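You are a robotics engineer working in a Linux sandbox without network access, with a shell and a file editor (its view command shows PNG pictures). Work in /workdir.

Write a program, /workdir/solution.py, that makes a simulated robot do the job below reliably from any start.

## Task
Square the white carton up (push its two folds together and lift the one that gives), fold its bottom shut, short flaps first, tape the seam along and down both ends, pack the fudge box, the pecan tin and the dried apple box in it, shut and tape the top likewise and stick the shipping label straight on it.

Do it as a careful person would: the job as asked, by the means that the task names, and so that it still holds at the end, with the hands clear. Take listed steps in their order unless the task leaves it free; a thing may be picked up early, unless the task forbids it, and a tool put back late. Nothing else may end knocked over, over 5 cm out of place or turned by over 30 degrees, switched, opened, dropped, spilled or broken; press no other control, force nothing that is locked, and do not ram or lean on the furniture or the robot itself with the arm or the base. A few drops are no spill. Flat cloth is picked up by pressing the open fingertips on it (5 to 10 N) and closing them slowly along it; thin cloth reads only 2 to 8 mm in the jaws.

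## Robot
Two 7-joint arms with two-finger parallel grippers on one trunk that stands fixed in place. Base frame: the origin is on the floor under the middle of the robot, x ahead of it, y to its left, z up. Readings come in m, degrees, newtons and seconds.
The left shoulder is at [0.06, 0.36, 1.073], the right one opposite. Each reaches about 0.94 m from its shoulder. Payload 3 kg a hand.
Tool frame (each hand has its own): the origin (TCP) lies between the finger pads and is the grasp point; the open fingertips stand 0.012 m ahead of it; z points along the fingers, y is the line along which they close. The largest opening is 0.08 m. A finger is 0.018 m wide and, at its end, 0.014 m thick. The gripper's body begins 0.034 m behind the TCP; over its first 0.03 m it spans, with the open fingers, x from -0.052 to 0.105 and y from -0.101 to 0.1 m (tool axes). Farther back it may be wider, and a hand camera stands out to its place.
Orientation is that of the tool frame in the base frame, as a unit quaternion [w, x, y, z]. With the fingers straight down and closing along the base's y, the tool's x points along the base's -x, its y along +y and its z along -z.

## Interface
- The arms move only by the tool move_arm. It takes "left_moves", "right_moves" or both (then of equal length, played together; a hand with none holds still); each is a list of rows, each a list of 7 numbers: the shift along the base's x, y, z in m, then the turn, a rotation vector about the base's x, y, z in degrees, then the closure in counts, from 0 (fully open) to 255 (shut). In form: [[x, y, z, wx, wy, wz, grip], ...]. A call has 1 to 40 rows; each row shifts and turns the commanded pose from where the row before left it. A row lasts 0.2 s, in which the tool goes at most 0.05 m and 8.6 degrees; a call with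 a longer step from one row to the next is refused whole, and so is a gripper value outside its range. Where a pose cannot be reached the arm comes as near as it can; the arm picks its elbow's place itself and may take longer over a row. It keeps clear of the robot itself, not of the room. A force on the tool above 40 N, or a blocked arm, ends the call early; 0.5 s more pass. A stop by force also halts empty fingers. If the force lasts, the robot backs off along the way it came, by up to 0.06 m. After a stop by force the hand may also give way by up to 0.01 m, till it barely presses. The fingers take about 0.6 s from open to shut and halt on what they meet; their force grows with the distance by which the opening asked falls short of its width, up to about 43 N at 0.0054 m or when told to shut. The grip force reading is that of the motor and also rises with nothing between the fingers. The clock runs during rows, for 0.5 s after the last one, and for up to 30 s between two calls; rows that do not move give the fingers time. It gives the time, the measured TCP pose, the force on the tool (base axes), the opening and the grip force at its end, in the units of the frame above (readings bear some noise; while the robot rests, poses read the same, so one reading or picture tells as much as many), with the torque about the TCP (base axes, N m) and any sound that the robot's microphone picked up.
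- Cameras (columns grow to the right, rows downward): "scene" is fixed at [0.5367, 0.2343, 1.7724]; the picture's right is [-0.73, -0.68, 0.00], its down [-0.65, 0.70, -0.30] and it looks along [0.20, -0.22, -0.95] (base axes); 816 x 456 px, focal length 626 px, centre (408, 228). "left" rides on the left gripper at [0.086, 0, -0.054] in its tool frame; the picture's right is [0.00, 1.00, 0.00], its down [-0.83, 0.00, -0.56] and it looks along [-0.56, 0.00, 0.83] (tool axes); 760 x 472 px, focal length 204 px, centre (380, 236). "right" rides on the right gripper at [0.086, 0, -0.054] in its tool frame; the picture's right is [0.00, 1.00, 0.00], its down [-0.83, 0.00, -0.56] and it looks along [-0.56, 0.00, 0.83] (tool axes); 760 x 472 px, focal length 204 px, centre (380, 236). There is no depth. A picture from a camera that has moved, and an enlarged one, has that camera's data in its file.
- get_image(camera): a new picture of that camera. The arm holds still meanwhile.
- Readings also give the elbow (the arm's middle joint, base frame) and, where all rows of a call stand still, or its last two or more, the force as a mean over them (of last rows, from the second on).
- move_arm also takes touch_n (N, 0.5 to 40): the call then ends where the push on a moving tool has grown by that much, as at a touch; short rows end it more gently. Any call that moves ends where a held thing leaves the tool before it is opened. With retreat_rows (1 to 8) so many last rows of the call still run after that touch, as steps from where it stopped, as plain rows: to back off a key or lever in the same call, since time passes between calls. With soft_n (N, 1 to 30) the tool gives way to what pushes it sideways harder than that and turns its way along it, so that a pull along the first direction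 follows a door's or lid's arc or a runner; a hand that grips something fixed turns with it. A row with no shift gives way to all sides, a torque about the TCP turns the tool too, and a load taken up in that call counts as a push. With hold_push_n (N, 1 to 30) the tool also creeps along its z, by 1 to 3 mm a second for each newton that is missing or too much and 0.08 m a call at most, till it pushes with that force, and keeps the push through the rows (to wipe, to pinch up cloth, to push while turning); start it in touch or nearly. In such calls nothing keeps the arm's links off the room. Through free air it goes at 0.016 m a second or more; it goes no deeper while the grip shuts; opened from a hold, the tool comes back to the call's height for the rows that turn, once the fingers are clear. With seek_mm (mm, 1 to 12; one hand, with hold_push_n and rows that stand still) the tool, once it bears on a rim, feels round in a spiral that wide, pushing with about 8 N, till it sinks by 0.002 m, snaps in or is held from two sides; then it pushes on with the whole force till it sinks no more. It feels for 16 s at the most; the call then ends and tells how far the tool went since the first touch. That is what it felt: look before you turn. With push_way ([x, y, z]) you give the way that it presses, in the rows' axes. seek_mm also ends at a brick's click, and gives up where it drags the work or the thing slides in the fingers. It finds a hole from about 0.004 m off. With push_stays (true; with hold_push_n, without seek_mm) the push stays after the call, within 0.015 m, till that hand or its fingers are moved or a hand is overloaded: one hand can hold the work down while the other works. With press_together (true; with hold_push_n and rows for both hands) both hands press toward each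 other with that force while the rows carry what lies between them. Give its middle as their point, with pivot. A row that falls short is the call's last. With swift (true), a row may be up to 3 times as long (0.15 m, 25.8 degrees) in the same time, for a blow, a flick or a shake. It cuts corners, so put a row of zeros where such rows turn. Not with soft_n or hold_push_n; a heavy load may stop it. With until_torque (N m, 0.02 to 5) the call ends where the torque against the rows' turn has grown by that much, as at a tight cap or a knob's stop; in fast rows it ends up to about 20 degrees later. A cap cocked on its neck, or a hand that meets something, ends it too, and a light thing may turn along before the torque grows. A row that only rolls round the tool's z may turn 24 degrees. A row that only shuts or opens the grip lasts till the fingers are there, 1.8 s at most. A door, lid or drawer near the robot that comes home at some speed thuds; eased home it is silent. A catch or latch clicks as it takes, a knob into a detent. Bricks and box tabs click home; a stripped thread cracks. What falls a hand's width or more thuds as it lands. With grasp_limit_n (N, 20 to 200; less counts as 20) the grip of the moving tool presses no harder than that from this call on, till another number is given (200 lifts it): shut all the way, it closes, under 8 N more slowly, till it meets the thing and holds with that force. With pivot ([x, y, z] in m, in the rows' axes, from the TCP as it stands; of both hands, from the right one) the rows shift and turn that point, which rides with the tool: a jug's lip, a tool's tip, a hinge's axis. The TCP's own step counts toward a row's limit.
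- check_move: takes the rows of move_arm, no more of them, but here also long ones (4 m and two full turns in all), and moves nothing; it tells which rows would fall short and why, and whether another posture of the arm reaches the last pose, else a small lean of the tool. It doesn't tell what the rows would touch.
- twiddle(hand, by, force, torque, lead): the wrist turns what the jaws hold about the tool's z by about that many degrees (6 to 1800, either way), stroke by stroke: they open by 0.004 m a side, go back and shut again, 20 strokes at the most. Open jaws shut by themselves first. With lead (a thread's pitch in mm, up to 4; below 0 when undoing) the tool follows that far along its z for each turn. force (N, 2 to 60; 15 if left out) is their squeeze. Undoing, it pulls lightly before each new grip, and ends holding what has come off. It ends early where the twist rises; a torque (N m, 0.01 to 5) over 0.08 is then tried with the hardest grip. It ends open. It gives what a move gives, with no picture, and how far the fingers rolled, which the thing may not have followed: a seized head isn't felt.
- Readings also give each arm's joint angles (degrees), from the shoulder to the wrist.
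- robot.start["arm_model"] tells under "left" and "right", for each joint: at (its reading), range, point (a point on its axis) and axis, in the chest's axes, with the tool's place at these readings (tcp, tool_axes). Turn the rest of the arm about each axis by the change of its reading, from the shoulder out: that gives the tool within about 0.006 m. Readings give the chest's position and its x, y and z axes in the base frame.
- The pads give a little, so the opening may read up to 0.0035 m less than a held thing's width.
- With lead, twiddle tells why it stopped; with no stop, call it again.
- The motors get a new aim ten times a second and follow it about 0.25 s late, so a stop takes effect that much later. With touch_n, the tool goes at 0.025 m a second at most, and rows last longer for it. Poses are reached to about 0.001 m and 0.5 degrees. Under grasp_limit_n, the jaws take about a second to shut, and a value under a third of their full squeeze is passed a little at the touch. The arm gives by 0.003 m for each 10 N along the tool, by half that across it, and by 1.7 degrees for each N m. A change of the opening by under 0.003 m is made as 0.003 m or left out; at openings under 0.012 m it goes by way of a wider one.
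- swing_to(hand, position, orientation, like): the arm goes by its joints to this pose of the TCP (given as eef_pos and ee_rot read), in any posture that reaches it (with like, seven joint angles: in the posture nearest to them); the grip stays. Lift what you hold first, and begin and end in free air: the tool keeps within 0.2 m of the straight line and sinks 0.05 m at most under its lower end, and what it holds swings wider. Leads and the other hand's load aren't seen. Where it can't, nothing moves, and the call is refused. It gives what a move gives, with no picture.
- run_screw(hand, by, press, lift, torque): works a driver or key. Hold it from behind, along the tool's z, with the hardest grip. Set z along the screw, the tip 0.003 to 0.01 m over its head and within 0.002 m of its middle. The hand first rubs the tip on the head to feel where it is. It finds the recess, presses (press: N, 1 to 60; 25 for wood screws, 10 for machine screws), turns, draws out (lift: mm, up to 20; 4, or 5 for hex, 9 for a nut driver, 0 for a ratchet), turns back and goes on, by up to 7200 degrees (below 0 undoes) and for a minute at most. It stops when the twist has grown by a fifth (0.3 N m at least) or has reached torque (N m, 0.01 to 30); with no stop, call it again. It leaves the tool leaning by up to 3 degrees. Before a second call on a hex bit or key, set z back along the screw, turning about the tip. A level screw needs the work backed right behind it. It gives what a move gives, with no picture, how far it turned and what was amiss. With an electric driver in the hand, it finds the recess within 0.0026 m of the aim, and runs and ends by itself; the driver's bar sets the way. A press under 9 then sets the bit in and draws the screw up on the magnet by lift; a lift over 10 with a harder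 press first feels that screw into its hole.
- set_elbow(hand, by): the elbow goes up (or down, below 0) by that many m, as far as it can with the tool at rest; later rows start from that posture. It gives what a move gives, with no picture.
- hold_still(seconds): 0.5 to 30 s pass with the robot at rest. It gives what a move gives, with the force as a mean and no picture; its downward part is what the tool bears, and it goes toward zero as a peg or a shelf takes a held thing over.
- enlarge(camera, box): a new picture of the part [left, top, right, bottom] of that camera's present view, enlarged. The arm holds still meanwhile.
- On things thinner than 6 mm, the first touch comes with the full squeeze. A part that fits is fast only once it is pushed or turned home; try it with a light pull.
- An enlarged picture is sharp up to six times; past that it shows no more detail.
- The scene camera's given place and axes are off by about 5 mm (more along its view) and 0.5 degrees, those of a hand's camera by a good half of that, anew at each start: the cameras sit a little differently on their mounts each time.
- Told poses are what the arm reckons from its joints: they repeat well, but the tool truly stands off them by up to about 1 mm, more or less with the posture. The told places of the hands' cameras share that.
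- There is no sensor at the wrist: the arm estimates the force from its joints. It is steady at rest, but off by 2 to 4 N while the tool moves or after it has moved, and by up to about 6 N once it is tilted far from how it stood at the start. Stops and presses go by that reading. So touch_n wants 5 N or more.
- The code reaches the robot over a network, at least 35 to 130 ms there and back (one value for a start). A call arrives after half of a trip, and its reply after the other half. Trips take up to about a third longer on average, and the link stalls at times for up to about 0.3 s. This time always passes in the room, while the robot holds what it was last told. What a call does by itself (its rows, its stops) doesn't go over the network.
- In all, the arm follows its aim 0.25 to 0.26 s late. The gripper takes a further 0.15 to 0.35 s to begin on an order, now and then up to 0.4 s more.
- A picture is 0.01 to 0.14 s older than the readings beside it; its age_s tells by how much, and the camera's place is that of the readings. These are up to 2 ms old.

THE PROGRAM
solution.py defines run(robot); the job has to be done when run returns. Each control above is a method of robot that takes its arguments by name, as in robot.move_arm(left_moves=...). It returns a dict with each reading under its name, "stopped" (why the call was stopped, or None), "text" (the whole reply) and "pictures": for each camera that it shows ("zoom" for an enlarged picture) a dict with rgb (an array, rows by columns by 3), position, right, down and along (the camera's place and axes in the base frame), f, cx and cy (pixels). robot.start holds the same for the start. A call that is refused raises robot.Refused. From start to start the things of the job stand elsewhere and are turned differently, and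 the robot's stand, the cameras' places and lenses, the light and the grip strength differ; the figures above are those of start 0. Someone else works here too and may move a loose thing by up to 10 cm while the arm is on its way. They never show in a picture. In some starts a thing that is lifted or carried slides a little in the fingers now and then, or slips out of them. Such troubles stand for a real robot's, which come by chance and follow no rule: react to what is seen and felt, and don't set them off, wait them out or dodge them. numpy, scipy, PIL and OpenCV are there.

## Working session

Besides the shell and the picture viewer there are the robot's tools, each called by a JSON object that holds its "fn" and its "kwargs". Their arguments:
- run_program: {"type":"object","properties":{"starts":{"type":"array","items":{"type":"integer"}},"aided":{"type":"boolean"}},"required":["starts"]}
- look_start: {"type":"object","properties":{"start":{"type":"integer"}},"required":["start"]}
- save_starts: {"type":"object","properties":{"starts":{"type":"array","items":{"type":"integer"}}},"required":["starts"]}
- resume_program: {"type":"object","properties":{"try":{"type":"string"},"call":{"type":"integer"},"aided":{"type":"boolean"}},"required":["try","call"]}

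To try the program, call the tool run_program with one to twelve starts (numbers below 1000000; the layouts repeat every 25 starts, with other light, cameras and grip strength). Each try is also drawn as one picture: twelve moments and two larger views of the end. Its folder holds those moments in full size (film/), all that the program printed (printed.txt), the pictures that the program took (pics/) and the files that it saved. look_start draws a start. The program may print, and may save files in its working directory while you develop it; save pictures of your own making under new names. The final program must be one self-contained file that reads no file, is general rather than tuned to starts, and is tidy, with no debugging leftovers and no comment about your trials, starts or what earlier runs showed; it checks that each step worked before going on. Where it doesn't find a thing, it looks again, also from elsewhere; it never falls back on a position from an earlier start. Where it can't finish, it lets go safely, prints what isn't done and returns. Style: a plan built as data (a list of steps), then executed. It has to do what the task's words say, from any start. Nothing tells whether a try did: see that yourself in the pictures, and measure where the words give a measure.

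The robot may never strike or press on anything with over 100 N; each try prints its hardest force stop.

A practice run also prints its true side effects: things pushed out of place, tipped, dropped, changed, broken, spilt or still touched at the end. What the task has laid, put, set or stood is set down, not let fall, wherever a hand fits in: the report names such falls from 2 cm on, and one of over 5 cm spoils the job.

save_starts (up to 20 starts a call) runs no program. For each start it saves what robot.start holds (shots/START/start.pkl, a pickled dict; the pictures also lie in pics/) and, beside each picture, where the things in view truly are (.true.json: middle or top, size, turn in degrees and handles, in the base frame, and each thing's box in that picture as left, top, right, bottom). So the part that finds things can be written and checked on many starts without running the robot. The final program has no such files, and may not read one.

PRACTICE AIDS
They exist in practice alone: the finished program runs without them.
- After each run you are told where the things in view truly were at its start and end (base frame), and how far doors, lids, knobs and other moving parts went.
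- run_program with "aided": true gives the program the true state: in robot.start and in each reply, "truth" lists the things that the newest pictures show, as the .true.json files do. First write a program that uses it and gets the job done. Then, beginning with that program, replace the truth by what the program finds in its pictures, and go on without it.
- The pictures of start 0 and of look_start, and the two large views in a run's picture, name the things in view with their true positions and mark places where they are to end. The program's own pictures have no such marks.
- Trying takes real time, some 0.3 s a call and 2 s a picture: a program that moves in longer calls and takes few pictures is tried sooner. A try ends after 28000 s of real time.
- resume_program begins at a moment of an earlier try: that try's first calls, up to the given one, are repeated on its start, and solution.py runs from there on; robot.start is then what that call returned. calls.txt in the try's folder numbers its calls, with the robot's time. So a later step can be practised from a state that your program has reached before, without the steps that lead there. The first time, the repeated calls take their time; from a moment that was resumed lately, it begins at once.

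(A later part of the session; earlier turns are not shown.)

```bash
cd /workdir && cat src/c_poses.py src/f_run.py
```

```text
# ---------------------------------------------------------------- hand poses, in the frames of the things

SURVEY = {LEFT: Pose(vec(0.66, 0.52, 0.42), lean(LEFT, 34), OPEN), RIGHT: Pose(vec(0.66, -0.2, 0.42), lean(RIGHT, 34), OPEN)}
HOME = {LEFT: Pose(vec(0.05, 0.25, 0.3), lean(LEFT, 65), OPEN), RIGHT: Pose(vec(-0.07, -0.25, 0.3), lean(RIGHT, 65), OPEN)}
PEERING = {side: Pose(vec(0, side * 0.18, 0.3), lean(side, 40), OPEN) for side in HANDS}
SQUARE = 72
FOLD = (LENGTH + WIDTH) / 2
# While the carton rises: its shear, the squeeze, and the lean and height of the left hand.
RISE = np.array([(2, 0.009, 15, 0.003), (7, 0.009, 15, 0.003), (10, 0.008, 15, 0.003), (16, 0.005, 19, 0.005),
                 (25, 0.004, 25, 0.007), (40, 0.003, 35, 0.0125), (55, 0.002, 45, 0.022), (70, 0.002, 55, 0.03),
                 (80, 0.001, 62, 0.035), (90, 0.0005, 62, 0.035)])
DRAGGING = tip_at(vec(0, -0.025, 0.005), lean(LEFT, 0), 0, 0.07)
GUN_GRASP = Pose(vec(-0.084, -0.0256, 0.035), reaching(30), 0.06)
LABEL_LINE = -0.028
PACKING_TILT = 12
# Where along the carton each of the goods had best lie, and where the hand fits in, upright or dipped sideways.
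PACKING_ORDER = {FUDGE: -0.05, TIN: 0.04, APPLE: -0.05}
SLOTS = [(y, 0) for y in sweep(-0.05, 0.05, 0.01)] + [(side * y, side * 20) for side in HANDS for y in (0.037, 0.046, 0.055)]


def both(path):
    return {side: path(side) for side in HANDS}


def gun_grasps(gun, neat):
    """Poses for taking the gun by its handle as it lies on either side at the origin, best first, clear of its side plate."""
    roll, pitch = GUN_RESTS[gun.stance]
    slants = [(0, 0, (0, 30))] if neat else product(
        (0, 12, -12), (-0.018 if roll else 0.004, -0.035, -0.07), ((180, -8), (180, 20), (0, 30), (0, 5)))
    return [Pose(GUN_GRASP.p * (1, cos(roll), 1) + offset * X, rot(X, dip) @ rot(Z, turn) @ reaching(tilt), GUN_GRASP.w).turned(rot(Y, pitch))
            for dip, offset, (turn, tilt) in slants]


def grasps(thing, neat):
    """Poses for taking a thing that rests at the origin, best first. Jaws that close askew turn it to their line."""
    if thing.name == GUN:
        return gun_grasps(thing, neat)
    length, width, height = thing.size
    spare = max(0, length - width) / 2
    slants = [(0, 0, PACKING_TILT, 0)] if neat else [
        *product((0, 28, -28), (0, 12, -12, 22, -22, 30, -30), (PACKING_TILT, 0, 25, 38, -12, 50), sorted({0, -spare, spare}, key=abs)),
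        *product((40, -40, 47, -47), (0, 12, -12), (50, 60), [-spare])]
    turns = sorted(range(0, 360, max(15, thing.period)), key=lambda turn: abs(wrap(thing.yaw + turn + 20)))
    return [Pose(vec(offset, 0, height - (0 if neat else 0.005)), rot(Z, skew) @ rot(X, roll) @ reaching(tilt),
                 OPEN if skew else min(width + 0.022, OPEN)).turned(rot(Z, turn)) for skew, roll, tilt, offset in slants for turn in turns]


def hovering(pose):
    return pose.moved(0.11 * Z).jaws(OPEN)


def packing(y, z, dip):
    return Pose(vec(-0.012, y, z), rot(X, dip) @ reaching(PACKING_TILT), 0)


def squaring(shear, slide, gap=0):
    """Both hands at the folds of a rising carton, in the frame it had when flat."""
    squeeze, tilt, height = (np.interp(shear, RISE[:, 0], column) for column in RISE.T[1:])
    slid = slide * max(0, 1 - cos(shear) / cos(40))
    inset = (height * cos(shear) / sin(shear) if shear > 30 else 0) - BOARD * sin(shear)
    foot = FOLD - slid - inset - squeeze + gap
    head = FOLD - LENGTH - slid - WIDTH * cos(shear) - BOARD * sin(shear) + squeeze - gap
    return {LEFT: tip_at(vec(0, foot, height), lean(LEFT, tilt), PAD, 0.03),
            RIGHT: tip_at(vec(0, head, 0.0035 + 0.146 * sin(shear)), lean(RIGHT, 20), PAD, 0.03)}


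def locking(angle, gap=0):
    """The shut left fingers as they fold in the near short flap of the squared, lying carton."""
    along, normal = vec(-cos(angle), -sin(angle), 0), vec(-sin(angle), cos(angle), 0)
    R = rot(Z, max(15, (angle - 30) * 0.62)) @ lean(LEFT, 72)
    corners = block((-PAD, PAD), (-FINGER, FINGER), [0]) @ R.T
    point = vec(-0.0455, LENGTH / 2, 0.095) + 0.06 * along + normal * (BOARD + gap - (corners @ normal).min())
    return tip_at(point, R, 0, 0)


def lifting(rim, angle, opening, lift=0):
    """The left hand on the upper flap of a lying carton that is turned up by the angle."""
    half = (rim + FLAP) / 2
    pinch = Pose(vec(SIDE - BOARD / 2, 0.06, half - 0.011), lean(LEFT, 40), opening).turned(rot(Y, angle - 90))
    return pinch.moved(Z * (SIDE * cos(angle) + half * sin(angle) + lift))


def clasping(side, angle, squeeze, lift=0):
    """A hand on an end wall of the carton that is turned from its flaps onto its side by the angle."""
    point = rot(Y, angle) @ vec(-0.05, side * (END - squeeze), 0.06) + Z * (SIDE * sin(angle) + 0.09 * cos(angle) + lift)
    roll = rot(Y, angle - 75)
    return tip_at(point + PAD * roll @ Z, roll @ lean(side, 81), PAD, 0.02)


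def pushing_in(side, rim, angle, gap=0):
    """Fingertips on the outside of a short flap."""
    along, normal = vec(0, -side * sin(angle), cos(angle)), vec(0, side * cos(angle), sin(angle))
    R = lean(side, 70)
    gap += BOARD + max(0, -2 * PAD * R[:, 0] @ normal)
    point = vec(0, side * LENGTH / 2, rim - 0.003) + along * np.interp(angle, (-65, 0), (0.056, 0.036)) + gap * normal
    return tip_at(point, R, -PAD, 0.05)


def pushing_out(side, rim, angle, gap=0):
    """Fingertips on the inside of a short flap that is folded out by the angle."""
    along, normal = vec(0, side * sin(angle), cos(angle)), vec(0, -side * cos(angle), sin(angle))
    point = vec(0, side * LENGTH / 2, rim - 0.005) + 0.058 * along + normal * (gap + 0.006 * cos(min(90, 3 * angle)))
    return tip_at(point, lean(side, 20), -PAD, 0.04)


def bridging(rim, y, z):
    """The open left hand, with a finger over each short flap."""
    return tip_at(vec(0.005, y, rim + z), rot(Z, 180) @ reaching(18), -PAD, OPEN)


def pinching(side, carton, angle, opening, tilt, out=0):
    """The left hand on the end of the far long flap, or the right one on that of the near one."""
    hinge = vec(side * WIDTH / 2, side * (0.096 + out - WIDTH / 2 * cos(carton.shear)), carton.rim + 0.0005)
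    return Pose(vec(side * BOARD / 2, 0, 0.058), lean(side, tilt), opening).turned(rot(Y, -side * angle)).moved(hinge)


def holding(rim, z, opening, out=0):
    """The right hand over the end of the seam, with a finger on each long flap."""
    return tip_at(vec(0, -0.085 - out, rim + z), lean(RIGHT, 55), -PAD, opening)


def backing(carton, z, gap=0.003):
    """The right fingertips behind the end wall."""
    return Place(0, -END - gap, carton.shear - 90).pose(tip_at((carton.rim + z) * Z, lean(RIGHT, 55), PAD, 0.07))


def sliding(side, carton, gap, tilt=79):
    """A hand on a long flap of the spread carton, or on an end wall of another; it has hold where the gap is below zero."""
    if carton.spread:
        return pinching(side, carton, carton.far if side == LEFT else carton.near, 0.04 * (gap >= 0), 72, max(0, gap))
    return tip_at(vec(0, side * (END + gap), carton.rim - 0.014), lean(side, tilt), PAD, 0.06)


def nudging(rim, half, offset, side, angle, gap=0, lift=0):
    """Shut fingers against a wall near its corner, for turning the carton on the spot."""
    R = lean(LEFT, 25) if side == LEFT else rot(Z, -30) @ lean(RIGHT, 35)
    normal = side * rot(Z, angle) @ X
    along = np.cross(Z, normal)
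    tips = block((-PAD, PAD), (-FINGER, FINGER), (-0.008, TIP)) @ R.T
    point = normal * (half + gap - (tips @ normal).min()) + along * (offset - tips.mean(0) @ along)
    return Pose(point + Z * (rim + lift - 0.022 - tips[:, 2].min()), R, 0)


def rolling(y, z, slant):
    """The hand that has the gun's roller at (0, y, z) and its handle slanted to the left from upright."""
    axes = np.column_stack([vec(0, -sin(slant), -cos(slant)), vec(0, -cos(slant), sin(slant)), -X])
    return GUN_GRASP.jaws(0).moved(-ROLLER).turned(axes).moved(vec(0, y, z))


def poising(rim):
    """The hand with the gun upright beside the carton, turned to where the elbow can swing freely: low, and then raised."""
    return [Place(0.02, 0.19, -25).pose(rolling(0, z, slant)) for z, slant in ((0.045, 55), (rim + 0.06, 44))]


def passing(roll=0):
    """The left hand as it holds the gun up, and the right one at the handle's end, rolled round it."""
    left = Place(0.67, -0.18, -30).pose(rolling(0, 0.11, 10))
    axes = left.R @ GUN_GRASP.R.T
    end = vec(HANDLE[0, 0] + 0.008, *HANDLE.mean(axis=0)[1:])
    return left, Pose(left.p + axes @ (end - GUN_GRASP.p), axes @ rot(X, roll) @ reaching(90), 0)


def nipping(x, z, opening=0, pitch=42):
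    """Jaws above one another that point along x and down by the pitch."""
    return Pose(vec(x, 0, z), reaching(90 - pitch) @ rot(Z, 90), opening)


def peeling(x, z, opening=0):
    """The jaws at the free edge of the label on its feeder, shifted by x and z."""
    return nipping(LABEL[0, 0] + x, LABEL[0, 2] + z, opening)


def sticking(y, z, opening=0, pitch=35):
    """The right hand with the label, over the near half of the lid."""
    return nipping(y, ON_BOTTOM + z, opening, pitch).turned(rot(Z, 90)).moved(LABEL_LINE * X)


def dabbing(y, z, opening=0.04):
    """The left fingertips over the label on the lid."""
    return tip_at(vec(LABEL_LINE, y, ON_BOTTOM + z), lean(LEFT, 40), -PAD, opening)


def clears(pose, chart, margin=0.003):
    """Whether the hand stays above the heights of the chart."""
    points = hand_points(pose)
    return (points[:, 2] > cells(chart, points) + margin).all()


def ceiling(points):
    """A chart of how high a thing may stand without meeting the points."""
    chart = np.ones(GRID.shape[:2], np.float32)
    np.minimum.at(chart.reshape(-1), cells(np.arange(chart.size).reshape(chart.shape), points), points[:, 2])
    return cv2.erode(chart, np.ones((5, 5)))


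def pokes(points, limit):
    """Whether any of the points stands higher than the chart allows."""
    return (cells(limit, points) < points[..., 2] + 0.003).any(axis=-1)


LID = lattice(((-SIDE, SIDE), (-END, END), (ON_BOTTOM, ON_BOTTOM)), 0.015)
# How low the carton and the hands come around the place where it is worked on.
WORK_ROOM = np.vstack([[rot(Z, turn) @ (0.133, 0, 0) for turn in range(0, 360, 6)]] + [lattice((xs, ys, (z, z)), 0.015) for xs, ys, z in [
    ((-0.1, 0.1), (-0.12, 0.12), 0.0),
    ((-0.12, 0.12), (-0.12, 0.12), 0.06),
    ((-0.1, 0.1), (-0.19, 0.19), 0.05),
    ((-0.08, 0.08), (-0.21, 0.21), 0.015),
    ((-0.06, 0.08), (-0.26, 0.26), 0.067),
    ((-0.12, -0.06), (-0.26, 0.26), 0.045),
    ((-0.24, -0.14), (-0.22, -0.12), 0.03),
    ((0.14, 0.22), (0.12, 0.22), 0.05),
]])


# A step that fails is begun again from so many steps back.
Step = namedtuple("Step", "what action arguments back", defaults=[(), 0])
PLAN = [
    Step("find the things", Job.survey),
    Step("make room", Job.clear_table),
    Step("square the carton up", Job.square_up, back=1),
    Step("stand it bottom up", Job.stand_up),
    Step("fold the bottom's short flaps", Job.fold_short_flaps),
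    Step("fold the bottom's long flaps", Job.fold_long_flaps, back=1),
    Step("tape one half of the bottom", Job.tape_half),
    Step("turn the carton round", Job.spin),
    Step("tape the other half of the bottom", Job.tape_half),
    Step("lay the carton on its side", Job.lay_down),
    Step("stand it on its bottom", Job.stand_up),
    Step("spread the top's short flaps", Job.spread_short_flaps),
    Step("spread the top's long flaps", Job.spread_long_flaps),
    *(Step(f"pack the {name}", Job.pack, (name,)) for name in PACKING_ORDER),
    Step("fold the top's short flaps", Job.fold_short_flaps),
    Step("fold the top's long flaps", Job.fold_long_flaps, back=1),
    Step("tape one half of the top", Job.tape_half),
    Step("turn the carton round again", Job.spin),
    Step("tape the other half of the top", Job.tape_half),
    Step("lay the label on the lid", Job.lay_label),
    Step("press the label down", Job.press_label),
    Step("put the tape gun back", Job.return_gun),
]
ATTEMPTS = 6


def run(robot):
    job, index, failures, upset = Job(robot), 0, Counter(), False
    while index < len(PLAN):
        step = PLAN[index]
        try:
            if upset:
                job.recover()
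            step.action(job, *step.arguments)
            index, upset = index + 1, False
        except (Trouble, robot.Refused) as trouble:
            print(f"Could not {step.what}: {trouble}.")
            job.let_go()
            failures[index] += 1
            if failures[index] == ATTEMPTS:
                print("Not done: " + "; ".join(later.what for later in PLAN[index:]) + ".")
                return
            index, upset = index - step.back, True
    print("The carton is packed, taped and labelled.")
```

```bash
cd /workdir && cat src/e_job.py
```

```text
# ---------------------------------------------------------------- the job

class Job(Handling):
    """The steps of the job. Each raises Trouble unless it has worked, and can then be begun again."""

    def survey(self):
        scene = self.scene
        for views in self.lookouts():
            scene.chart_table(views)
            if not scene.carton:
                scene.seek_flat_carton(views)
            missing = [name for name in KINDS if name not in scene.things and not scene.seek(name, views)]
            if scene.carton and not missing:
                scene.chart_clutter(views)
                self.station = self.choose_station()
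                return
        raise Trouble("not found: " + ", ".join(missing or [CARTON]))

    def choose_station(self):
        """The place to work on the carton: well on the table, clear of fixed things and within reach."""
        scene = self.scene
        spots = GRID[(GRID[..., 0] > 0.54) & (GRID[..., 0] < 0.82) & (abs(GRID[..., 1] - 0.15) < 0.25)][::3]
        fixed, fringe = (scene.heights([*LOOSE, CARTON], margin) for margin in (0.01, 0.025))
        loose = [scene.heights_of(name) for name in LOOSE]
        needed = ceiling(np.vstack([scene.things[GUN].roof(), hand_points(scene.things[GUN].pose(GUN_GRASP)),
                                    hand_points(scene.things[FEEDER].pose(peeling(-0.02, 0.007, 0.024)))]))
        stretch = np.linalg.norm(spots[:, :2] - self.rig.arms[RIGHT].shoulder[:2], axis=1)
        farthest, choices = pinching(LEFT, scene.carton._replace(shear=90, rim=ON_BOTTOM), -35, 0, 72), []
        for yaw in range(-15, 6, 5):
            room, lid = (spots[:, None] + points @ rot(Z, yaw).T for points in (WORK_ROOM, LID))
            feet = spots[:, None] + block((-0.095, 0.095), (-END, END), [0]) @ rot(Z, yaw).T
            cost = 60 * np.maximum(0, stretch - 0.79) + 15 * abs(spots[:, 0] - 0.67) + 10 * abs(spots[:, 1] - 0.13) + 0.03 * abs(yaw)
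            cost += 500 * np.maximum(0, 0.015 - self.rig.arms[LEFT].slack(farthest.turned(rot(Z, yaw)).moved(spots)))
            cost += 500 * cells(depth(~scene.table), feet).max(axis=1)
            cost += (3 * (cells(fixed, room) > room[..., 2]) + 0.15 * (cells(fringe, room) > room[..., 2])).sum(axis=1)
            cost += sum((cells(chart, room) > room[..., 2]).any(axis=1) for chart in loose) + 4 * pokes(lid, needed)
            choices.append((cost.min(), Place(*spots[cost.argmin(), :2], yaw)))
        return min(choices)[1]

    # -------- squaring and turning the carton

    def squaring_place(self):
        """The best place to square the carton at, and the room that it takes there and on the way there."""
        scene, start = self.scene, self.scene.carton.place
        stages = [squaring(2, 0, 0.022), squaring(40, 0.14), squaring(90, 0.14)]
        sheet = lattice(((-0.127, 0.127), (-FOLD, FOLD), (0, 0)), 0.015)
        needs = [sheet] + [hand_points(pose) for stage in stages for pose in stage.values()]
        if start.yaw < -90:
            needs += [sheet @ rot(Z, turn) for turn in range(15, 180, 15)]
        needs = np.vstack(needs)
        needs = needs[needs[:, 2] < 0.08]
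        charts = [(40, scene.heights(but=[*LOOSE, CARTON]))] + [(2, scene.heights_of(name)) for name in LOOSE]
        offside = depth(depth(scene.table) < 0.03)

        def room(place):
            way = [start.toward(place._replace(yaw=start.yaw), part).point(sheet) for part in (0.5, 1)]
            return np.vstack([place.point(needs), *way])

        def cost(place):
            points = room(place)
            slack = min(self.rig.arms[side].slack(place.pose(stage[side])) for stage in stages for side in HANDS)
            cramp = self.rig.arms[LEFT].slack(place.shifted(0, -0.06).pose(lifting(ON_FLAPS, 0, 0).backed(0.05))) - 0.43
            hits = [weight * min(1, (cells(chart, points) > points[:, 2]).sum() / weight) for weight, chart in charts]
            return (sum(hits) + 300 * max(0, 0.015 - slack) + 15 * max(0, 0.68 - place.x) + (place != start) + 5 * place.distance(start)
                    + 200 * max(0, cramp) + 300 * cells(offside, place.point(block([-0.05], (-0.18, FOLD), [0]))).max())

        shifts = [(x, y) for x in sweep(-0.1, 0.1, 0.02) for y in sweep(-0.1, 0.14, 0.02)]
        yaws = {wrap(start.yaw, 180), self.station.yaw}
        best = min([start] + [Place(start.x + x, start.y + y, yaw) for x, y in shifts for yaw in yaws],
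                   key=lambda place: cost(place) + 100 * (place.yaw < -90))
        return best, room(best)

    def drag(self, goal):
        """Press on the flat carton and slide it to the goal."""
        rig, carton = self.rig, self.scene.carton
        start = carton.place
        path = [start.pose(DRAGGING)] + [goal._replace(yaw=yaw).pose(DRAGGING) for yaw in sweep(start.yaw, goal.yaw, 4)]
        self.outcomes = [carton.at(start.toward(goal, part)) for part in (0.4, 0.7, 1)]
        self.travel(BASE, {LEFT: path[0].moved(0.025 * Z)}, 0.14, {LEFT: path})
        rig.move(start, {LEFT: [DRAGGING]}, 0.004)
        rig.move(BASE, {LEFT: path}, 0.01)
        rig.shift(LEFT, 0.03 * Z, 0.01)
        self.observe(*self.outcomes[1:])

    def clear_table(self):
        """Move aside what would be in the way of the work, and the carton to where both its folds are free."""
        self.go_home(*HANDS)
        for _ in range(4):
            goal, room = self.squaring_place()
            for name in (TIN, APPLE, FUDGE, GUN):
                self.make_handy(name, np.vstack([room, self.station.point(WORK_ROOM)]))
            carton = self.scene.carton
            if (goal.distance(carton) < 0.01 and abs(goal.yaw - carton.yaw) < 4) or carton.shear > 15:
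                return
            self.drag(goal)
        raise Trouble("the carton does not slide to where there is room")

    def square_up(self):
        """Push the folds together, lift the right one, and fold a short flap in to keep the carton square."""
        rig, carton = self.rig, self.scene.carton
        if carton.shear > SQUARE:
            return
        shear = carton.shear if carton.shear > 15 else 2
        place = carton.place.shifted(0, WIDTH / 2 * (cos(shear) - 1))
        slide = float(np.clip(WIDTH / 2 - place.local(self.station.point((0, 0, 0)))[1], 0.08, 0.14))
        squared, ready = place.shifted(0, WIDTH / 2 - slide), squaring(shear, 0, 0.022)
        stages = both(lambda side: [squaring(angle, slide)[side] for angle in [shear, *RISE[RISE[:, 0] > shear + 3, 0]]])
        reach_in = [tip_at(vec(0, 0.14, 0.06), lean(LEFT, 60), PAD, 0.03), locking(0, 0.03), locking(0, 0.004)]
        fold_in = [locking(angle) for angle in sweep(0, 110, 5)]
        then = {**stages, LEFT: stages[LEFT] + [pose.moved((WIDTH / 2 - slide) * Y) for pose in reach_in + fold_in]}
        self.outcomes = [carton.at(squared, shear=angle) for angle in (40, 85)]
        self.travel(place, both(lambda side: ready[side].moved(0.02 * Z)), 0.14, then, direct=True)
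        rig.move(place, both(lambda side: [ready[side]]), 0.005)
        rig.move(place, both(lambda side: stages[side][:3]), 0.003)
        rig.move(place, both(lambda side: stages[side][2:]), 0.007, 3.5)
        rig.grip([RIGHT], 0.07)
        rig.shift(RIGHT, -0.009 * Z, 0.002)
        rig.move(squared, {LEFT: reach_in}, 0.02)
        rig.move(squared, {LEFT: fold_in}, 0.007)
        rig.move(squared, {LEFT: [locking(angle) for angle in sweep(105, 30, 15)] + [locking(30, 0.04)]}, 0.02)
        rig.move(squared, {RIGHT: [tip_at(vec(0, -0.125, 0.175), lean(RIGHT, 20), PAD, 0.07)]}, 0.01)
        if self.observe(carton.at(squared, shear=85, left=50)).shear < SQUARE:
            raise Trouble("the carton has not stayed square")

    def stand_up(self):
        """Take the carton by a long flap and stand it at the station, mouth up."""
        rig, carton = self.rig, self.scene.carton
        if carton.lying:
            rim, place = carton.rim, carton.place
            ready = place.pose(lifting(rim, 0, 0.05))
            path = [place.toward(self.station, angle / 90).pose(lifting(rim, angle, 0, 0.004 + 0.004 * sin(2 * angle))) for angle in sweep(0, 90, 5)]
            self.outcomes = [carton.at(place.toward(self.station, part), lying=part < 0.5) for part in (0.4, 0.6, 1)]
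            self.travel(BASE, {LEFT: ready.backed(0.05)}, 0.24, {LEFT: path}, direct=True)
            rig.move(BASE, {LEFT: [ready]}, 0.02)
            self.pinch(LEFT)
            rig.move(BASE, {LEFT: path}, 0.02, 6)
            rig.grip([LEFT], 0.03)
            rig.move(BASE, {LEFT: [rig.aim[LEFT].backed(0.06)]})
            if self.observe(*self.outcomes[::2]).lying:
                raise Trouble("the carton has not stood up")
        self.centre()

    def lay_down(self):
        """Clasp the carton between both hands and lay it on its side, its open end toward the left shoulder."""
        rig, scene = self.rig, self.scene
        if scene.carton.lying:
            return
        ready, chart = both(lambda side: clasping(side, 0, -0.012)), scene.heights(but=[CARTON], margin=0.025)
        if not all(clears(scene.carton.place.pose(pose), chart) for pose in ready.values()):
            self.slide(self.station)
        place, goal = scene.carton.place, self.station._replace(yaw=min(self.station.yaw, -2))
        self.outcomes = [Carton(*goal, 180 - scene.carton.shear, 0, 0, 0, 0, ON_BOTTOM, True)]
        rig.fly(place, both(lambda side: [clasping(side, 0, -0.02, 0.05), ready[side]]))
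        rig.move(place, both(lambda side: [clasping(side, 0, 0.007)]), 0.004)
        rig.move(BASE, both(lambda side: [place.toward(goal, angle / 90).pose(clasping(side, angle, 0.007, 0.008))
                                          for angle in sweep(0, 90, 6)]), 0.014, 6.5)
        rig.move(goal, both(lambda side: [clasping(side, 90, 0.007, 0.001), clasping(side, 90, -0.003, 0.001)]), 0.004)
        rig.move(goal, both(lambda side: [clasping(side, 90, -0.02), clasping(side, 90, -0.03, 0.1)]), 0.03)
        if not self.observe().lying:
            raise Trouble("the carton has not turned over")

    def spin(self):
        """Turn the shut carton by quarter turns till its taped end has come to the right."""
        rig, scene = self.rig, self.scene
        for _ in range(6):
            scene.carton = scene.carton._replace(yaw=self.station.yaw + (scene.carton.yaw - self.station.yaw + 15) % 180 - 15)
            if scene.carton.yaw < self.station.yaw + 25:
                if self.taped(RIGHT):
                    return
                self.centre()
            carton, turned = scene.carton, scene.carton.yaw - self.station.yaw
            wall, half, offset = (0, SIDE, 0.085) if turned < 75 else (90, END, 0.042)
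            place, at, first = carton.place._replace(yaw=self.station.yaw), partial(nudging, carton.rim, half, offset), turned - wall
            self.outcomes = [carton._replace(yaw=place.yaw + wall + angle) for angle in (45, 90)]
            rig.fly(place, {side: [at(side, first, 0.015, 0.06)] for side in HANDS})
            rig.move(place, {side: [at(side, first, 0.015)] for side in HANDS}, 0.02)
            if max(rig.give(side)[2] for side in HANDS) > 0.008:
                raise Trouble("a finger has come down on the carton")
            rig.move(place, {side: [at(side, angle) for angle in sweep(first, 90, 5)] for side in HANDS}, 0.012)
            rig.move(place, {side: [at(side, 90, 0.012), at(side, 90, 0.015, 0.06)] for side in HANDS}, 0.02)
            self.observe(self.outcomes[1])
        raise Trouble("the carton has not turned round")

    # -------- flaps

    def fold_short_flaps(self):
        """Fold both short flaps in and leave the left hand holding them down."""
        rig, carton = self.rig, self.scene.carton
        if max(carton.near, carton.far) > 25 and min(carton.left, carton.right) > 45:
            return
        place, rim = carton.place, carton.rim
        start = {LEFT: carton.left, RIGHT: carton.right}
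        ready = both(lambda side: pushing_in(side, rim, start[side], 0.008 if start[side] < -20 else 0.014))
        rig.fly(place, both(lambda side: [ready[side].moved((0, side * 0.035, 0.08))]))
        rig.move(place, both(lambda side: [ready[side].moved((0, side * 0.035, 0.008)), ready[side]]), 0.03)
        together = abs(start[LEFT] - start[RIGHT]) < 30
        for sides in [HANDS] if together else [[side] for side in sorted(HANDS, key=start.get, reverse=True)]:
            count = len(sweep(start[sides[0]], 103, 8))
            rig.move(place, {side: [pushing_in(side, rim, angle) for angle in np.linspace(start[side], 103, count)]
                             + [pushing_in(side, rim, 103, -0.006)] for side in sides}, 0.008)
        rig.move(place, {LEFT: [pushing_in(LEFT, rim, angle, 0.004) for angle in (90, 60)]
                         + [tip_at(vec(0, 0.13, rim + 0.09), lean(LEFT, 60), PAD, 0.05)]}, 0.02)
        place = self.observe(carton._replace(left=58, right=105), hands=[LEFT]).place
        rig.fly(place, {LEFT: [bridging(rim, 0.07, 0.11), bridging(rim, 0.02, 0.06)]})
        rig.move(place, {LEFT: [bridging(rim, 0.016, 0.04), bridging(rim, 0.004, 0.015), bridging(rim, 0, -0.004)]}, 0.008)
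        rig.move(place, {RIGHT: [pushing_in(RIGHT, rim, 90, 0.01), tip_at(vec(-0.02, -0.15, rim + 0.045), lean(RIGHT, 70), PAD, 0.05)]}, 0.02)
        if self.observe(self.scene.carton._replace(left=90, right=90), hands=[RIGHT]).right < 68:
            raise Trouble("the short flaps are not down")
        self.scene.carton = self.scene.carton._replace(far=carton.far)

    def fold_long_flaps(self):
        """Crease both long flaps in over the short ones, which then stay under them."""
        rig, carton = self.rig, self.scene.carton
        place, rim, tilt = carton.place, carton.rim, 85

        def seize(side, angle):
            rig.fly(place, {side: [pinching(side, carton, angle, 0.05, tilt, 0.06).moved(0.04 * Z),
                                   pinching(side, carton, angle, 0.05, tilt, 0.04)]},
                    {side: [pinching(side, carton, later, 0, tilt) for later in (angle, 40, 75)]}, direct=True)
            rig.move(place, {side: [pinching(side, carton, angle, 0.05, tilt)]}, 0.02)
            self.pinch(side)

        def bend(sides, first, last, step=5):
            rig.move(place, {side: [pinching(side, carton, angle, 0, tilt) for angle in sweep(first, last, step)] for side in sides}, 0.015)

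        def release(side):
            rig.grip([side], 0.03)
            rig.move(place, {side: [pinching(side, carton, 45, 0.03, tilt, 0.045)]}, 0.02)

        seize(RIGHT, carton.near)
        bend([RIGHT], carton.near, 40)
        rig.move(BASE, {LEFT: [rig.aim[LEFT].backed(0.11).jaws(0.05)]}, 0.03)
        bend([RIGHT], 40, 74)
        rig.fly(place, {LEFT: [tip_at(vec(0.05, 0.17, carton.rim + 0.13), lean(LEFT, 60), PAD, 0.05)]})
        seize(LEFT, carton.far)
        bend([LEFT], carton.far, 75)
        bend(HANDS, 70, 50, 8)
        release(RIGHT)
        rig.fly(place, {RIGHT: [holding(rim, 0.1, OPEN, 0.06), holding(rim, 0.07, OPEN).moved(-0.007 * X)]})
        rig.move(place, {RIGHT: [holding(rim, 0.05, OPEN).moved(-0.007 * X), holding(rim, 0.036, OPEN)]}, 0.005)
        release(LEFT)
        rig.move(place, {RIGHT: [holding(rim, 0.03, OPEN), holding(rim, 0.012, 0.05), holding(rim, 0, 0.03)]}, 0.004)
        rig.move(place, {RIGHT: [holding(rim, 0.08, 0.05)]}, 0.012)
        carton = self.observe(carton._replace(near=47, far=45))
        if min(carton.near, carton.far) < 30:
            raise Trouble("the long flaps have not stayed folded")

    def spread_short_flaps(self):
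        """Crease the short flaps outward so that a hand fits in."""
        rig, carton = self.rig, self.scene.carton
        place, rim, first = carton.place, carton.rim, min(0, -carton.left, -carton.right)
        rig.fly(place, both(lambda side: [pushing_out(side, rim, first, 0.015).moved(0.05 * Z)]))
        rig.move(place, both(lambda side: [pushing_out(side, rim, first, 0.012)]), 0.02)
        rig.move(place, both(lambda side: [pushing_out(side, rim, angle) for angle in sweep(first, 120, 6)]), 0.008)
        rig.move(place, both(lambda side: [pushing_out(side, rim, angle) for angle in sweep(105, 60, 15)]
                             + [pushing_out(side, rim, 50, 0.05)]), 0.02)
        if not self.observe(carton._replace(left=-64, right=-64)).spread:
            raise Trouble("the short flaps have not stayed open")

    def spread_long_flaps(self):
        rig, carton = self.rig, self.scene.carton
        place, start = carton.place, {LEFT: carton.far, RIGHT: carton.near}
        reachable = [angle for angle in range(-60, -35, 5) if rig.arms[LEFT].slack(place.pose(pinching(LEFT, carton, angle, 0, 72))) > 0.02]
        peak = {LEFT: min(reachable, default=-35), RIGHT: -72}

        def clear(side, angle, opening, *shifts):
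            return [pinching(side, carton, angle, opening, 72, out).moved(lift * Z) for out, lift in shifts]

        bends = both(lambda side: [pinching(side, carton, angle, 0, 72)
                                   for angle in np.r_[np.linspace(start[side], peak[side], 14), peak[side] * sweep(0.85, 0.5, 0.12)]])
        rig.fly(place, both(lambda side: clear(side, start[side], 0.04, (0.04, 0.07))), bends, direct=True)
        rig.move(place, both(lambda side: clear(side, start[side], 0.04, (0.03, 0.03), (0, 0))), 0.02)
        self.pinch(*HANDS)
        rig.move(place, bends, 0.015)
        rig.grip(HANDS, 0.03)
        rig.move(place, both(lambda side: clear(side, peak[side] / 2, 0.03, (0.04, 0.01), (0.06, 0.1))), 0.02)
        carton = self.observe(carton._replace(near=peak[RIGHT] / 2, far=peak[LEFT] / 2))
        if carton.near > -20 or carton.far > -5:
            raise Trouble("the long flaps have not stayed open")

    # -------- taping

    def taped(self, side):
        """Whether the last look showed tape on that half of the seam and down that end of the carton."""
        carton = self.scene.carton
        strips = [block((-0.01, 0.01), side * sweep(0.01, 0.1, 0.01), [carton.rim + 0.002]),
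                  block((-0.008, 0, 0.008), [side * END], carton.rim - sweep(0.012, 0.036, 0.006))]
        return all(self.views[side].shows((*TAPE, RED), carton.place.point(strip)).mean() > 0.7 for strip in strips)

    def hold_shut(self):
        """Bring both long flaps down with the right hand and press the carton onto the table."""
        rig, carton = self.rig, self.scene.carton
        place, rim, ajar = carton.place, carton.rim, min(carton.near, carton.far) < 75
        rig.fly(place, {RIGHT: [holding(rim, 0.1, OPEN, 0.04), holding(rim, 0.07, OPEN)]})
        if ajar:
            rig.move(place, {RIGHT: [holding(rim, 0.03, OPEN), holding(rim, 0.012, 0.05)]}, 0.005)
            place = self.observe(carton._replace(near=78, far=78), hands=[LEFT]).place
        rig.move(place, {RIGHT: [holding(rim, 0.01, 0.03)]}, 0.004 if ajar else 0.02)
        rig.move(place, {RIGHT: [holding(rim, -0.003, 0.03)]}, 0.003)
        if ajar and rig.give(RIGHT)[2] > 0.0085:
            raise Trouble("the long flaps have caught on each other")
        rig.shift(RIGHT, float(np.clip(rig.give(RIGHT)[2] - 0.0105, -0.01, 0.005)) * Z, 0.003)
        self.observe(self.scene.carton._replace(near=90, far=90, left=90, right=90), hands=[LEFT])

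    def feel(self, place, poses, direction, force):
        """Step the gun through the poses till the push on it has grown by the force or pries the jaws; give that pose's index."""
        rig, direction, pushes, shut = self.rig, rot(Z, place.yaw) @ direction, [], self.rig.opening(LEFT)
        for index, pose in enumerate(poses):
            rig.move(place, {LEFT: [pose] * 3}, 0.003)
            pushes.append(rig.force(LEFT) @ direction)
            if pushes[-1] > np.mean(sorted(pushes)[:2]) + force or rig.opening(LEFT) > shut + 0.0006:
                return index
        return -1

    def roll_tape(self):
        """Roll tape from past the middle of the seam to its left end and, against the right hand, down the wall; then cut it."""
        rig, carton = self.rig, self.scene.carton
        place, rim = carton.place, carton.rim

        def at(y, z, slant):
            on_wall = y > END + 0.008 or z < 0
            return Place(0, y, on_wall * (carton.shear - 90)).pose(rolling(0, rim + z, slant))

        # The more level the gun, the harder it can press on the wall without turning in the jaws.
        chart = self.scene.heights(but=[GUN, CARTON])
        level = next((slant for slant in (82, 74) if clears(place.pose(at(0.125, -0.045, slant)), chart, 0.008)), 66)
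        course = [at(0.1, 0.05, 48), at(-0.008, 0.05, 50), at(-0.008, 0.028, 50), at(0.106, 0.012, 50),
                  at(0.125, -0.045, level), at(0.13, -0.045, 28), at(0.21, -0.03, 35)]
        low, raised = poising(rim)
        self.carry(place.pose(low))
        rig.fly(place, {LEFT: [raised]}, {LEFT: course}, direct=True)
        self.check_held()
        rig.move(place, {LEFT: course[:3]})
        heights = sweep(0.023, 0.003, 0.002)
        z = heights[self.feel(place, [at(-0.008, z, 50) for z in heights], Z, 6)]
        rig.move(place, {LEFT: [at(0.106, z - 0.0005, 50)]}, 0.006)
        rig.move(place, {RIGHT: [holding(rim, 0.012, 0.03), backing(carton, 0.027, 0.014), backing(carton, -0.012, 0.014), backing(carton, -0.012)]}, 0.012)
        corner = [at(END + 0.0145 * sin(angle), z - 0.009 * (1 - cos(angle)), 50 + angle / 6) for angle in range(0, 91, 15)]
        rig.move(place, {LEFT: corner}, 0.004, 4)
        ys = sweep(END + 0.018, END - 0.014, 0.002)
        rig.move(place, {LEFT: [at(ys[0], -0.002, slant) for slant in sweep(65, level, 6)[1:]]}, 0.012)
        y = ys[self.feel(place, [at(y, -0.002, level) for y in ys], Y, 5.5)] - 0.0025
        rig.move(place, {LEFT: [at(y, -0.045, level)], RIGHT: [backing(carton, -0.04)]}, 0.005)
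        slants = sweep(level, 28, 7)[1:]
        rig.move(place, {LEFT: [at(y + max(0, 0.02 * sin(47 - slant)), -0.045, slant) for slant in slants],
                         RIGHT: [backing(carton, np.interp(slant, (35, 55), (-0.025, -0.04))) for slant in slants]}, 0.013, 3.6)
        rig.move(place, {LEFT: [at(0.17, -0.045, 28)], RIGHT: [backing(carton, -0.025, 0.025)]}, 0.008)
        rig.move(place, {LEFT: course[-1:], RIGHT: [backing(carton, 0.06, 0.03)]})

    def tape_half(self):
        """Hold the flaps shut, tape the left half of the seam and the left end, and put the gun down."""
        self.ready_gun()
        self.centre()
        if self.taped(LEFT):
            return
        self.hold_shut()
        self.take(self.approach(GUN, neat=True))
        self.roll_tape()
        self.set_down(self.scene.things[GUN].place)
        self.observe()
        if not self.taped(LEFT):
            raise Trouble("the tape has not stuck")

    def return_gun(self):
        gun, home = self.scene.things[GUN], self.gun_home
        vacant = not cells(self.scene.heights(but=[GUN, "clutter"], margin=0), gun.at(home).roof()).any()
        if vacant and (home.distance(gun) > 0.03 or abs(wrap(gun.yaw - home.yaw)) > 15) and self.choose_hold(GUN, spot=home):
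            self.transfer(GUN, spot=home)

    # -------- packing and labelling

    def slot(self, thing):
        """The hand's pose for letting go of a thing low in the carton, clear of what is in it, and how the thing then lies."""
        (_, width, height), place, arm = thing.size, self.scene.carton.place, self.rig.arms[self.held.hand]
        chart, choices = self.scene.heights(but=[thing.name, CARTON, "clutter"], margin=0), []
        for y, dip in SLOTS:
            lands = y + height * sin(dip)
            packed = thing.resting(place.shifted(packing(y, 0, dip).p[0], lands))
            under = np.maximum(cells(chart, packed.roof()), FLOOR)
            touching = under.max() + height * cos(dip) + width / 2 * abs(sin(dip))
            points = hand_points(place.pose(packing(y, 0, dip).jaws(width + 0.012)))
            z = max(touching + 0.003 * (dip == 0), 0.047 if dip else 0.071, (cells(chart, points) - points[:, 2]).max() + 0.003)
            cost = 30 * (z - touching) + 200 * max(0, under.max() + height - 0.087) + (under < under.max() - 0.005).mean()
            cost += 500 * max(0, 0.004 - arm.slack(place.pose(packing(y, 0.2, dip))))
            choices.append((cost + 0.01 * abs(dip) + 5 * abs(lands - PACKING_ORDER[thing.name]), y, z, dip, packed._replace(lift=under.max())))
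        _, y, z, dip, packed = min(choices)
        return packing(y, z, dip), packed

    def packed(self, thing):
        return self.scene.carton.holds(thing) and thing.roof()[:, 2].max() < ON_BOTTOM - 0.005

    def pack(self, name):
        rig, scene = self.rig, self.scene
        if self.packed(scene.things[name]):
            return
        self.make_handy(name)
        self.centre()
        self.take(self.approach(name, neat=True))
        (down, packed), place, hand = self.slot(scene.things[name]), scene.carton.place, self.held.hand
        above = down.moved((0.13 + packed.size[2] - down.p[2]) * Z)
        self.carry(place.pose(above))
        rig.move(place, {hand: [down.moved(0.02 * Z)]}, 0.02)
        with suppress(Trouble):
            rig.move(place, {hand: [down]}, 0.005)
        loose = down.jaws(packed.size[1] + 0.012)
        rig.grip([hand], loose.w)
        self.held, scene.things[name] = None, packed
        rig.move(place, {hand: [loose.moved(lift * Z) for lift in (0.02, 0.22 - down.p[2])]}, 0.03)
        if not self.packed(self.sight(name, hand)):
            raise Trouble(f"the {name} is not down in the carton")
        self.observe()

    def labelled(self):
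        """Whether the last look showed the label over the near half of the tape, its edge along the seam."""
        xs, ys = sweep(-0.018, 0.018, 0.001), sweep(-0.045, 0.02, 0.004)
        bare = self.views[RIGHT].shows(TAPE, self.scene.carton.place.point(block(xs, ys, [ON_BOTTOM + 0.002])))
        covered = np.ptp(xs) * (~bare).reshape(len(xs), -1).mean(axis=0)
        return covered.min() > 0.012 and abs(np.polyfit(ys, covered, 1)[0]) < sin(10)

    def lay_label(self):
        """Peel the label off the feeder, roll it onto the lid, and pin it there while the fingers come off its glue."""
        rig, scene = self.rig, self.scene
        if self.labelled():
            return
        feeder, place, hover = scene.things[FEEDER].place, scene.carton.place, peeling(-0.04, 0.16)
        nip = [peeling(-0.018, 0.007, 0.024), peeling(0.005, 0.007, 0.024), peeling(0.007, 0.014, 0.012), peeling(0.01, 0.023)]
        lift = [peeling(x, z) for x, z in ((0.006, 0.035), (-0.006, 0.06), (-0.03, 0.1))]
        way = [Place(*feeder.toward(place, 0.4)[:2], 40).pose(nipping(-0.04, 0.26, pitch=58)), place.pose(sticking(-0.035, 0.16))]
        roll = [sticking(y, z) for y, z in ((-0.035, 0.082), (-0.05, 0.065), (-0.06, 0.046), (-0.065, 0.028))]
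        self.travel(feeder, {RIGHT: hover.jaws(OPEN)}, then={RIGHT: nip + lift})
        feeder = self.sight(FEEDER, RIGHT).place
        rig.move(feeder, {RIGHT: nip[:1]}, 0.025)
        for pose in nip[1:]:
            rig.move(feeder, {RIGHT: [pose]}, 0.005, grasp_limit_n=200)
        rig.grip([RIGHT], 0)
        rig.move(feeder, {RIGHT: lift + [hover]}, 0.012)
        if scene.look(RIGHT)[0].shows(WHITE, feeder.point(lattice(((0, 0.05), (-0.03, 0.03), LABEL[:2, 2]), 0.005))).mean() > 0.4:
            raise Trouble("the label has stayed on the feeder")
        rig.fly(BASE, {RIGHT: way}, {RIGHT: [place.pose(pose) for pose in roll]}, direct=True)
        rig.move(place, {RIGHT: roll}, 0.005)
        rig.fly(place, {LEFT: [dabbing(0.06, 0.1), dabbing(0.022, 0.02)]})
        rig.move(place, {LEFT: [dabbing(0.022, -0.002)]}, 0.003)
        rig.grip([RIGHT], 0.012)
        rig.move(place, {RIGHT: [sticking(-0.095, 0.028, 0.012)]}, 0.003)
        rig.move(place, {RIGHT: [sticking(-0.19, 0.11, 0.012)], LEFT: [dabbing(0.022, 0.03)]}, 0.03)
        self.observe()
        if not self.labelled():
            raise Trouble("the label does not lie straight on the lid")

    def press_label(self):
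        rig, place = self.rig, self.scene.carton.place
        rig.fly(place, {LEFT: [dabbing(0.06, 0.1), dabbing(0.032, 0.02)]})
        for opening, ys in ((0.04, sweep(0.032, -0.063, 0.02)), (0.012, sweep(-0.054, 0.022, 0.04))):
            rig.move(place, {LEFT: [dabbing(y, z, opening) for y in ys for z in (0.009, 0.004, 0.001, -0.002, -0.002, 0.009)]})
        rig.shift(LEFT, 0.03 * Z)
        self.observe()
        if not self.labelled():
            raise Trouble("the label has not stuck")
```

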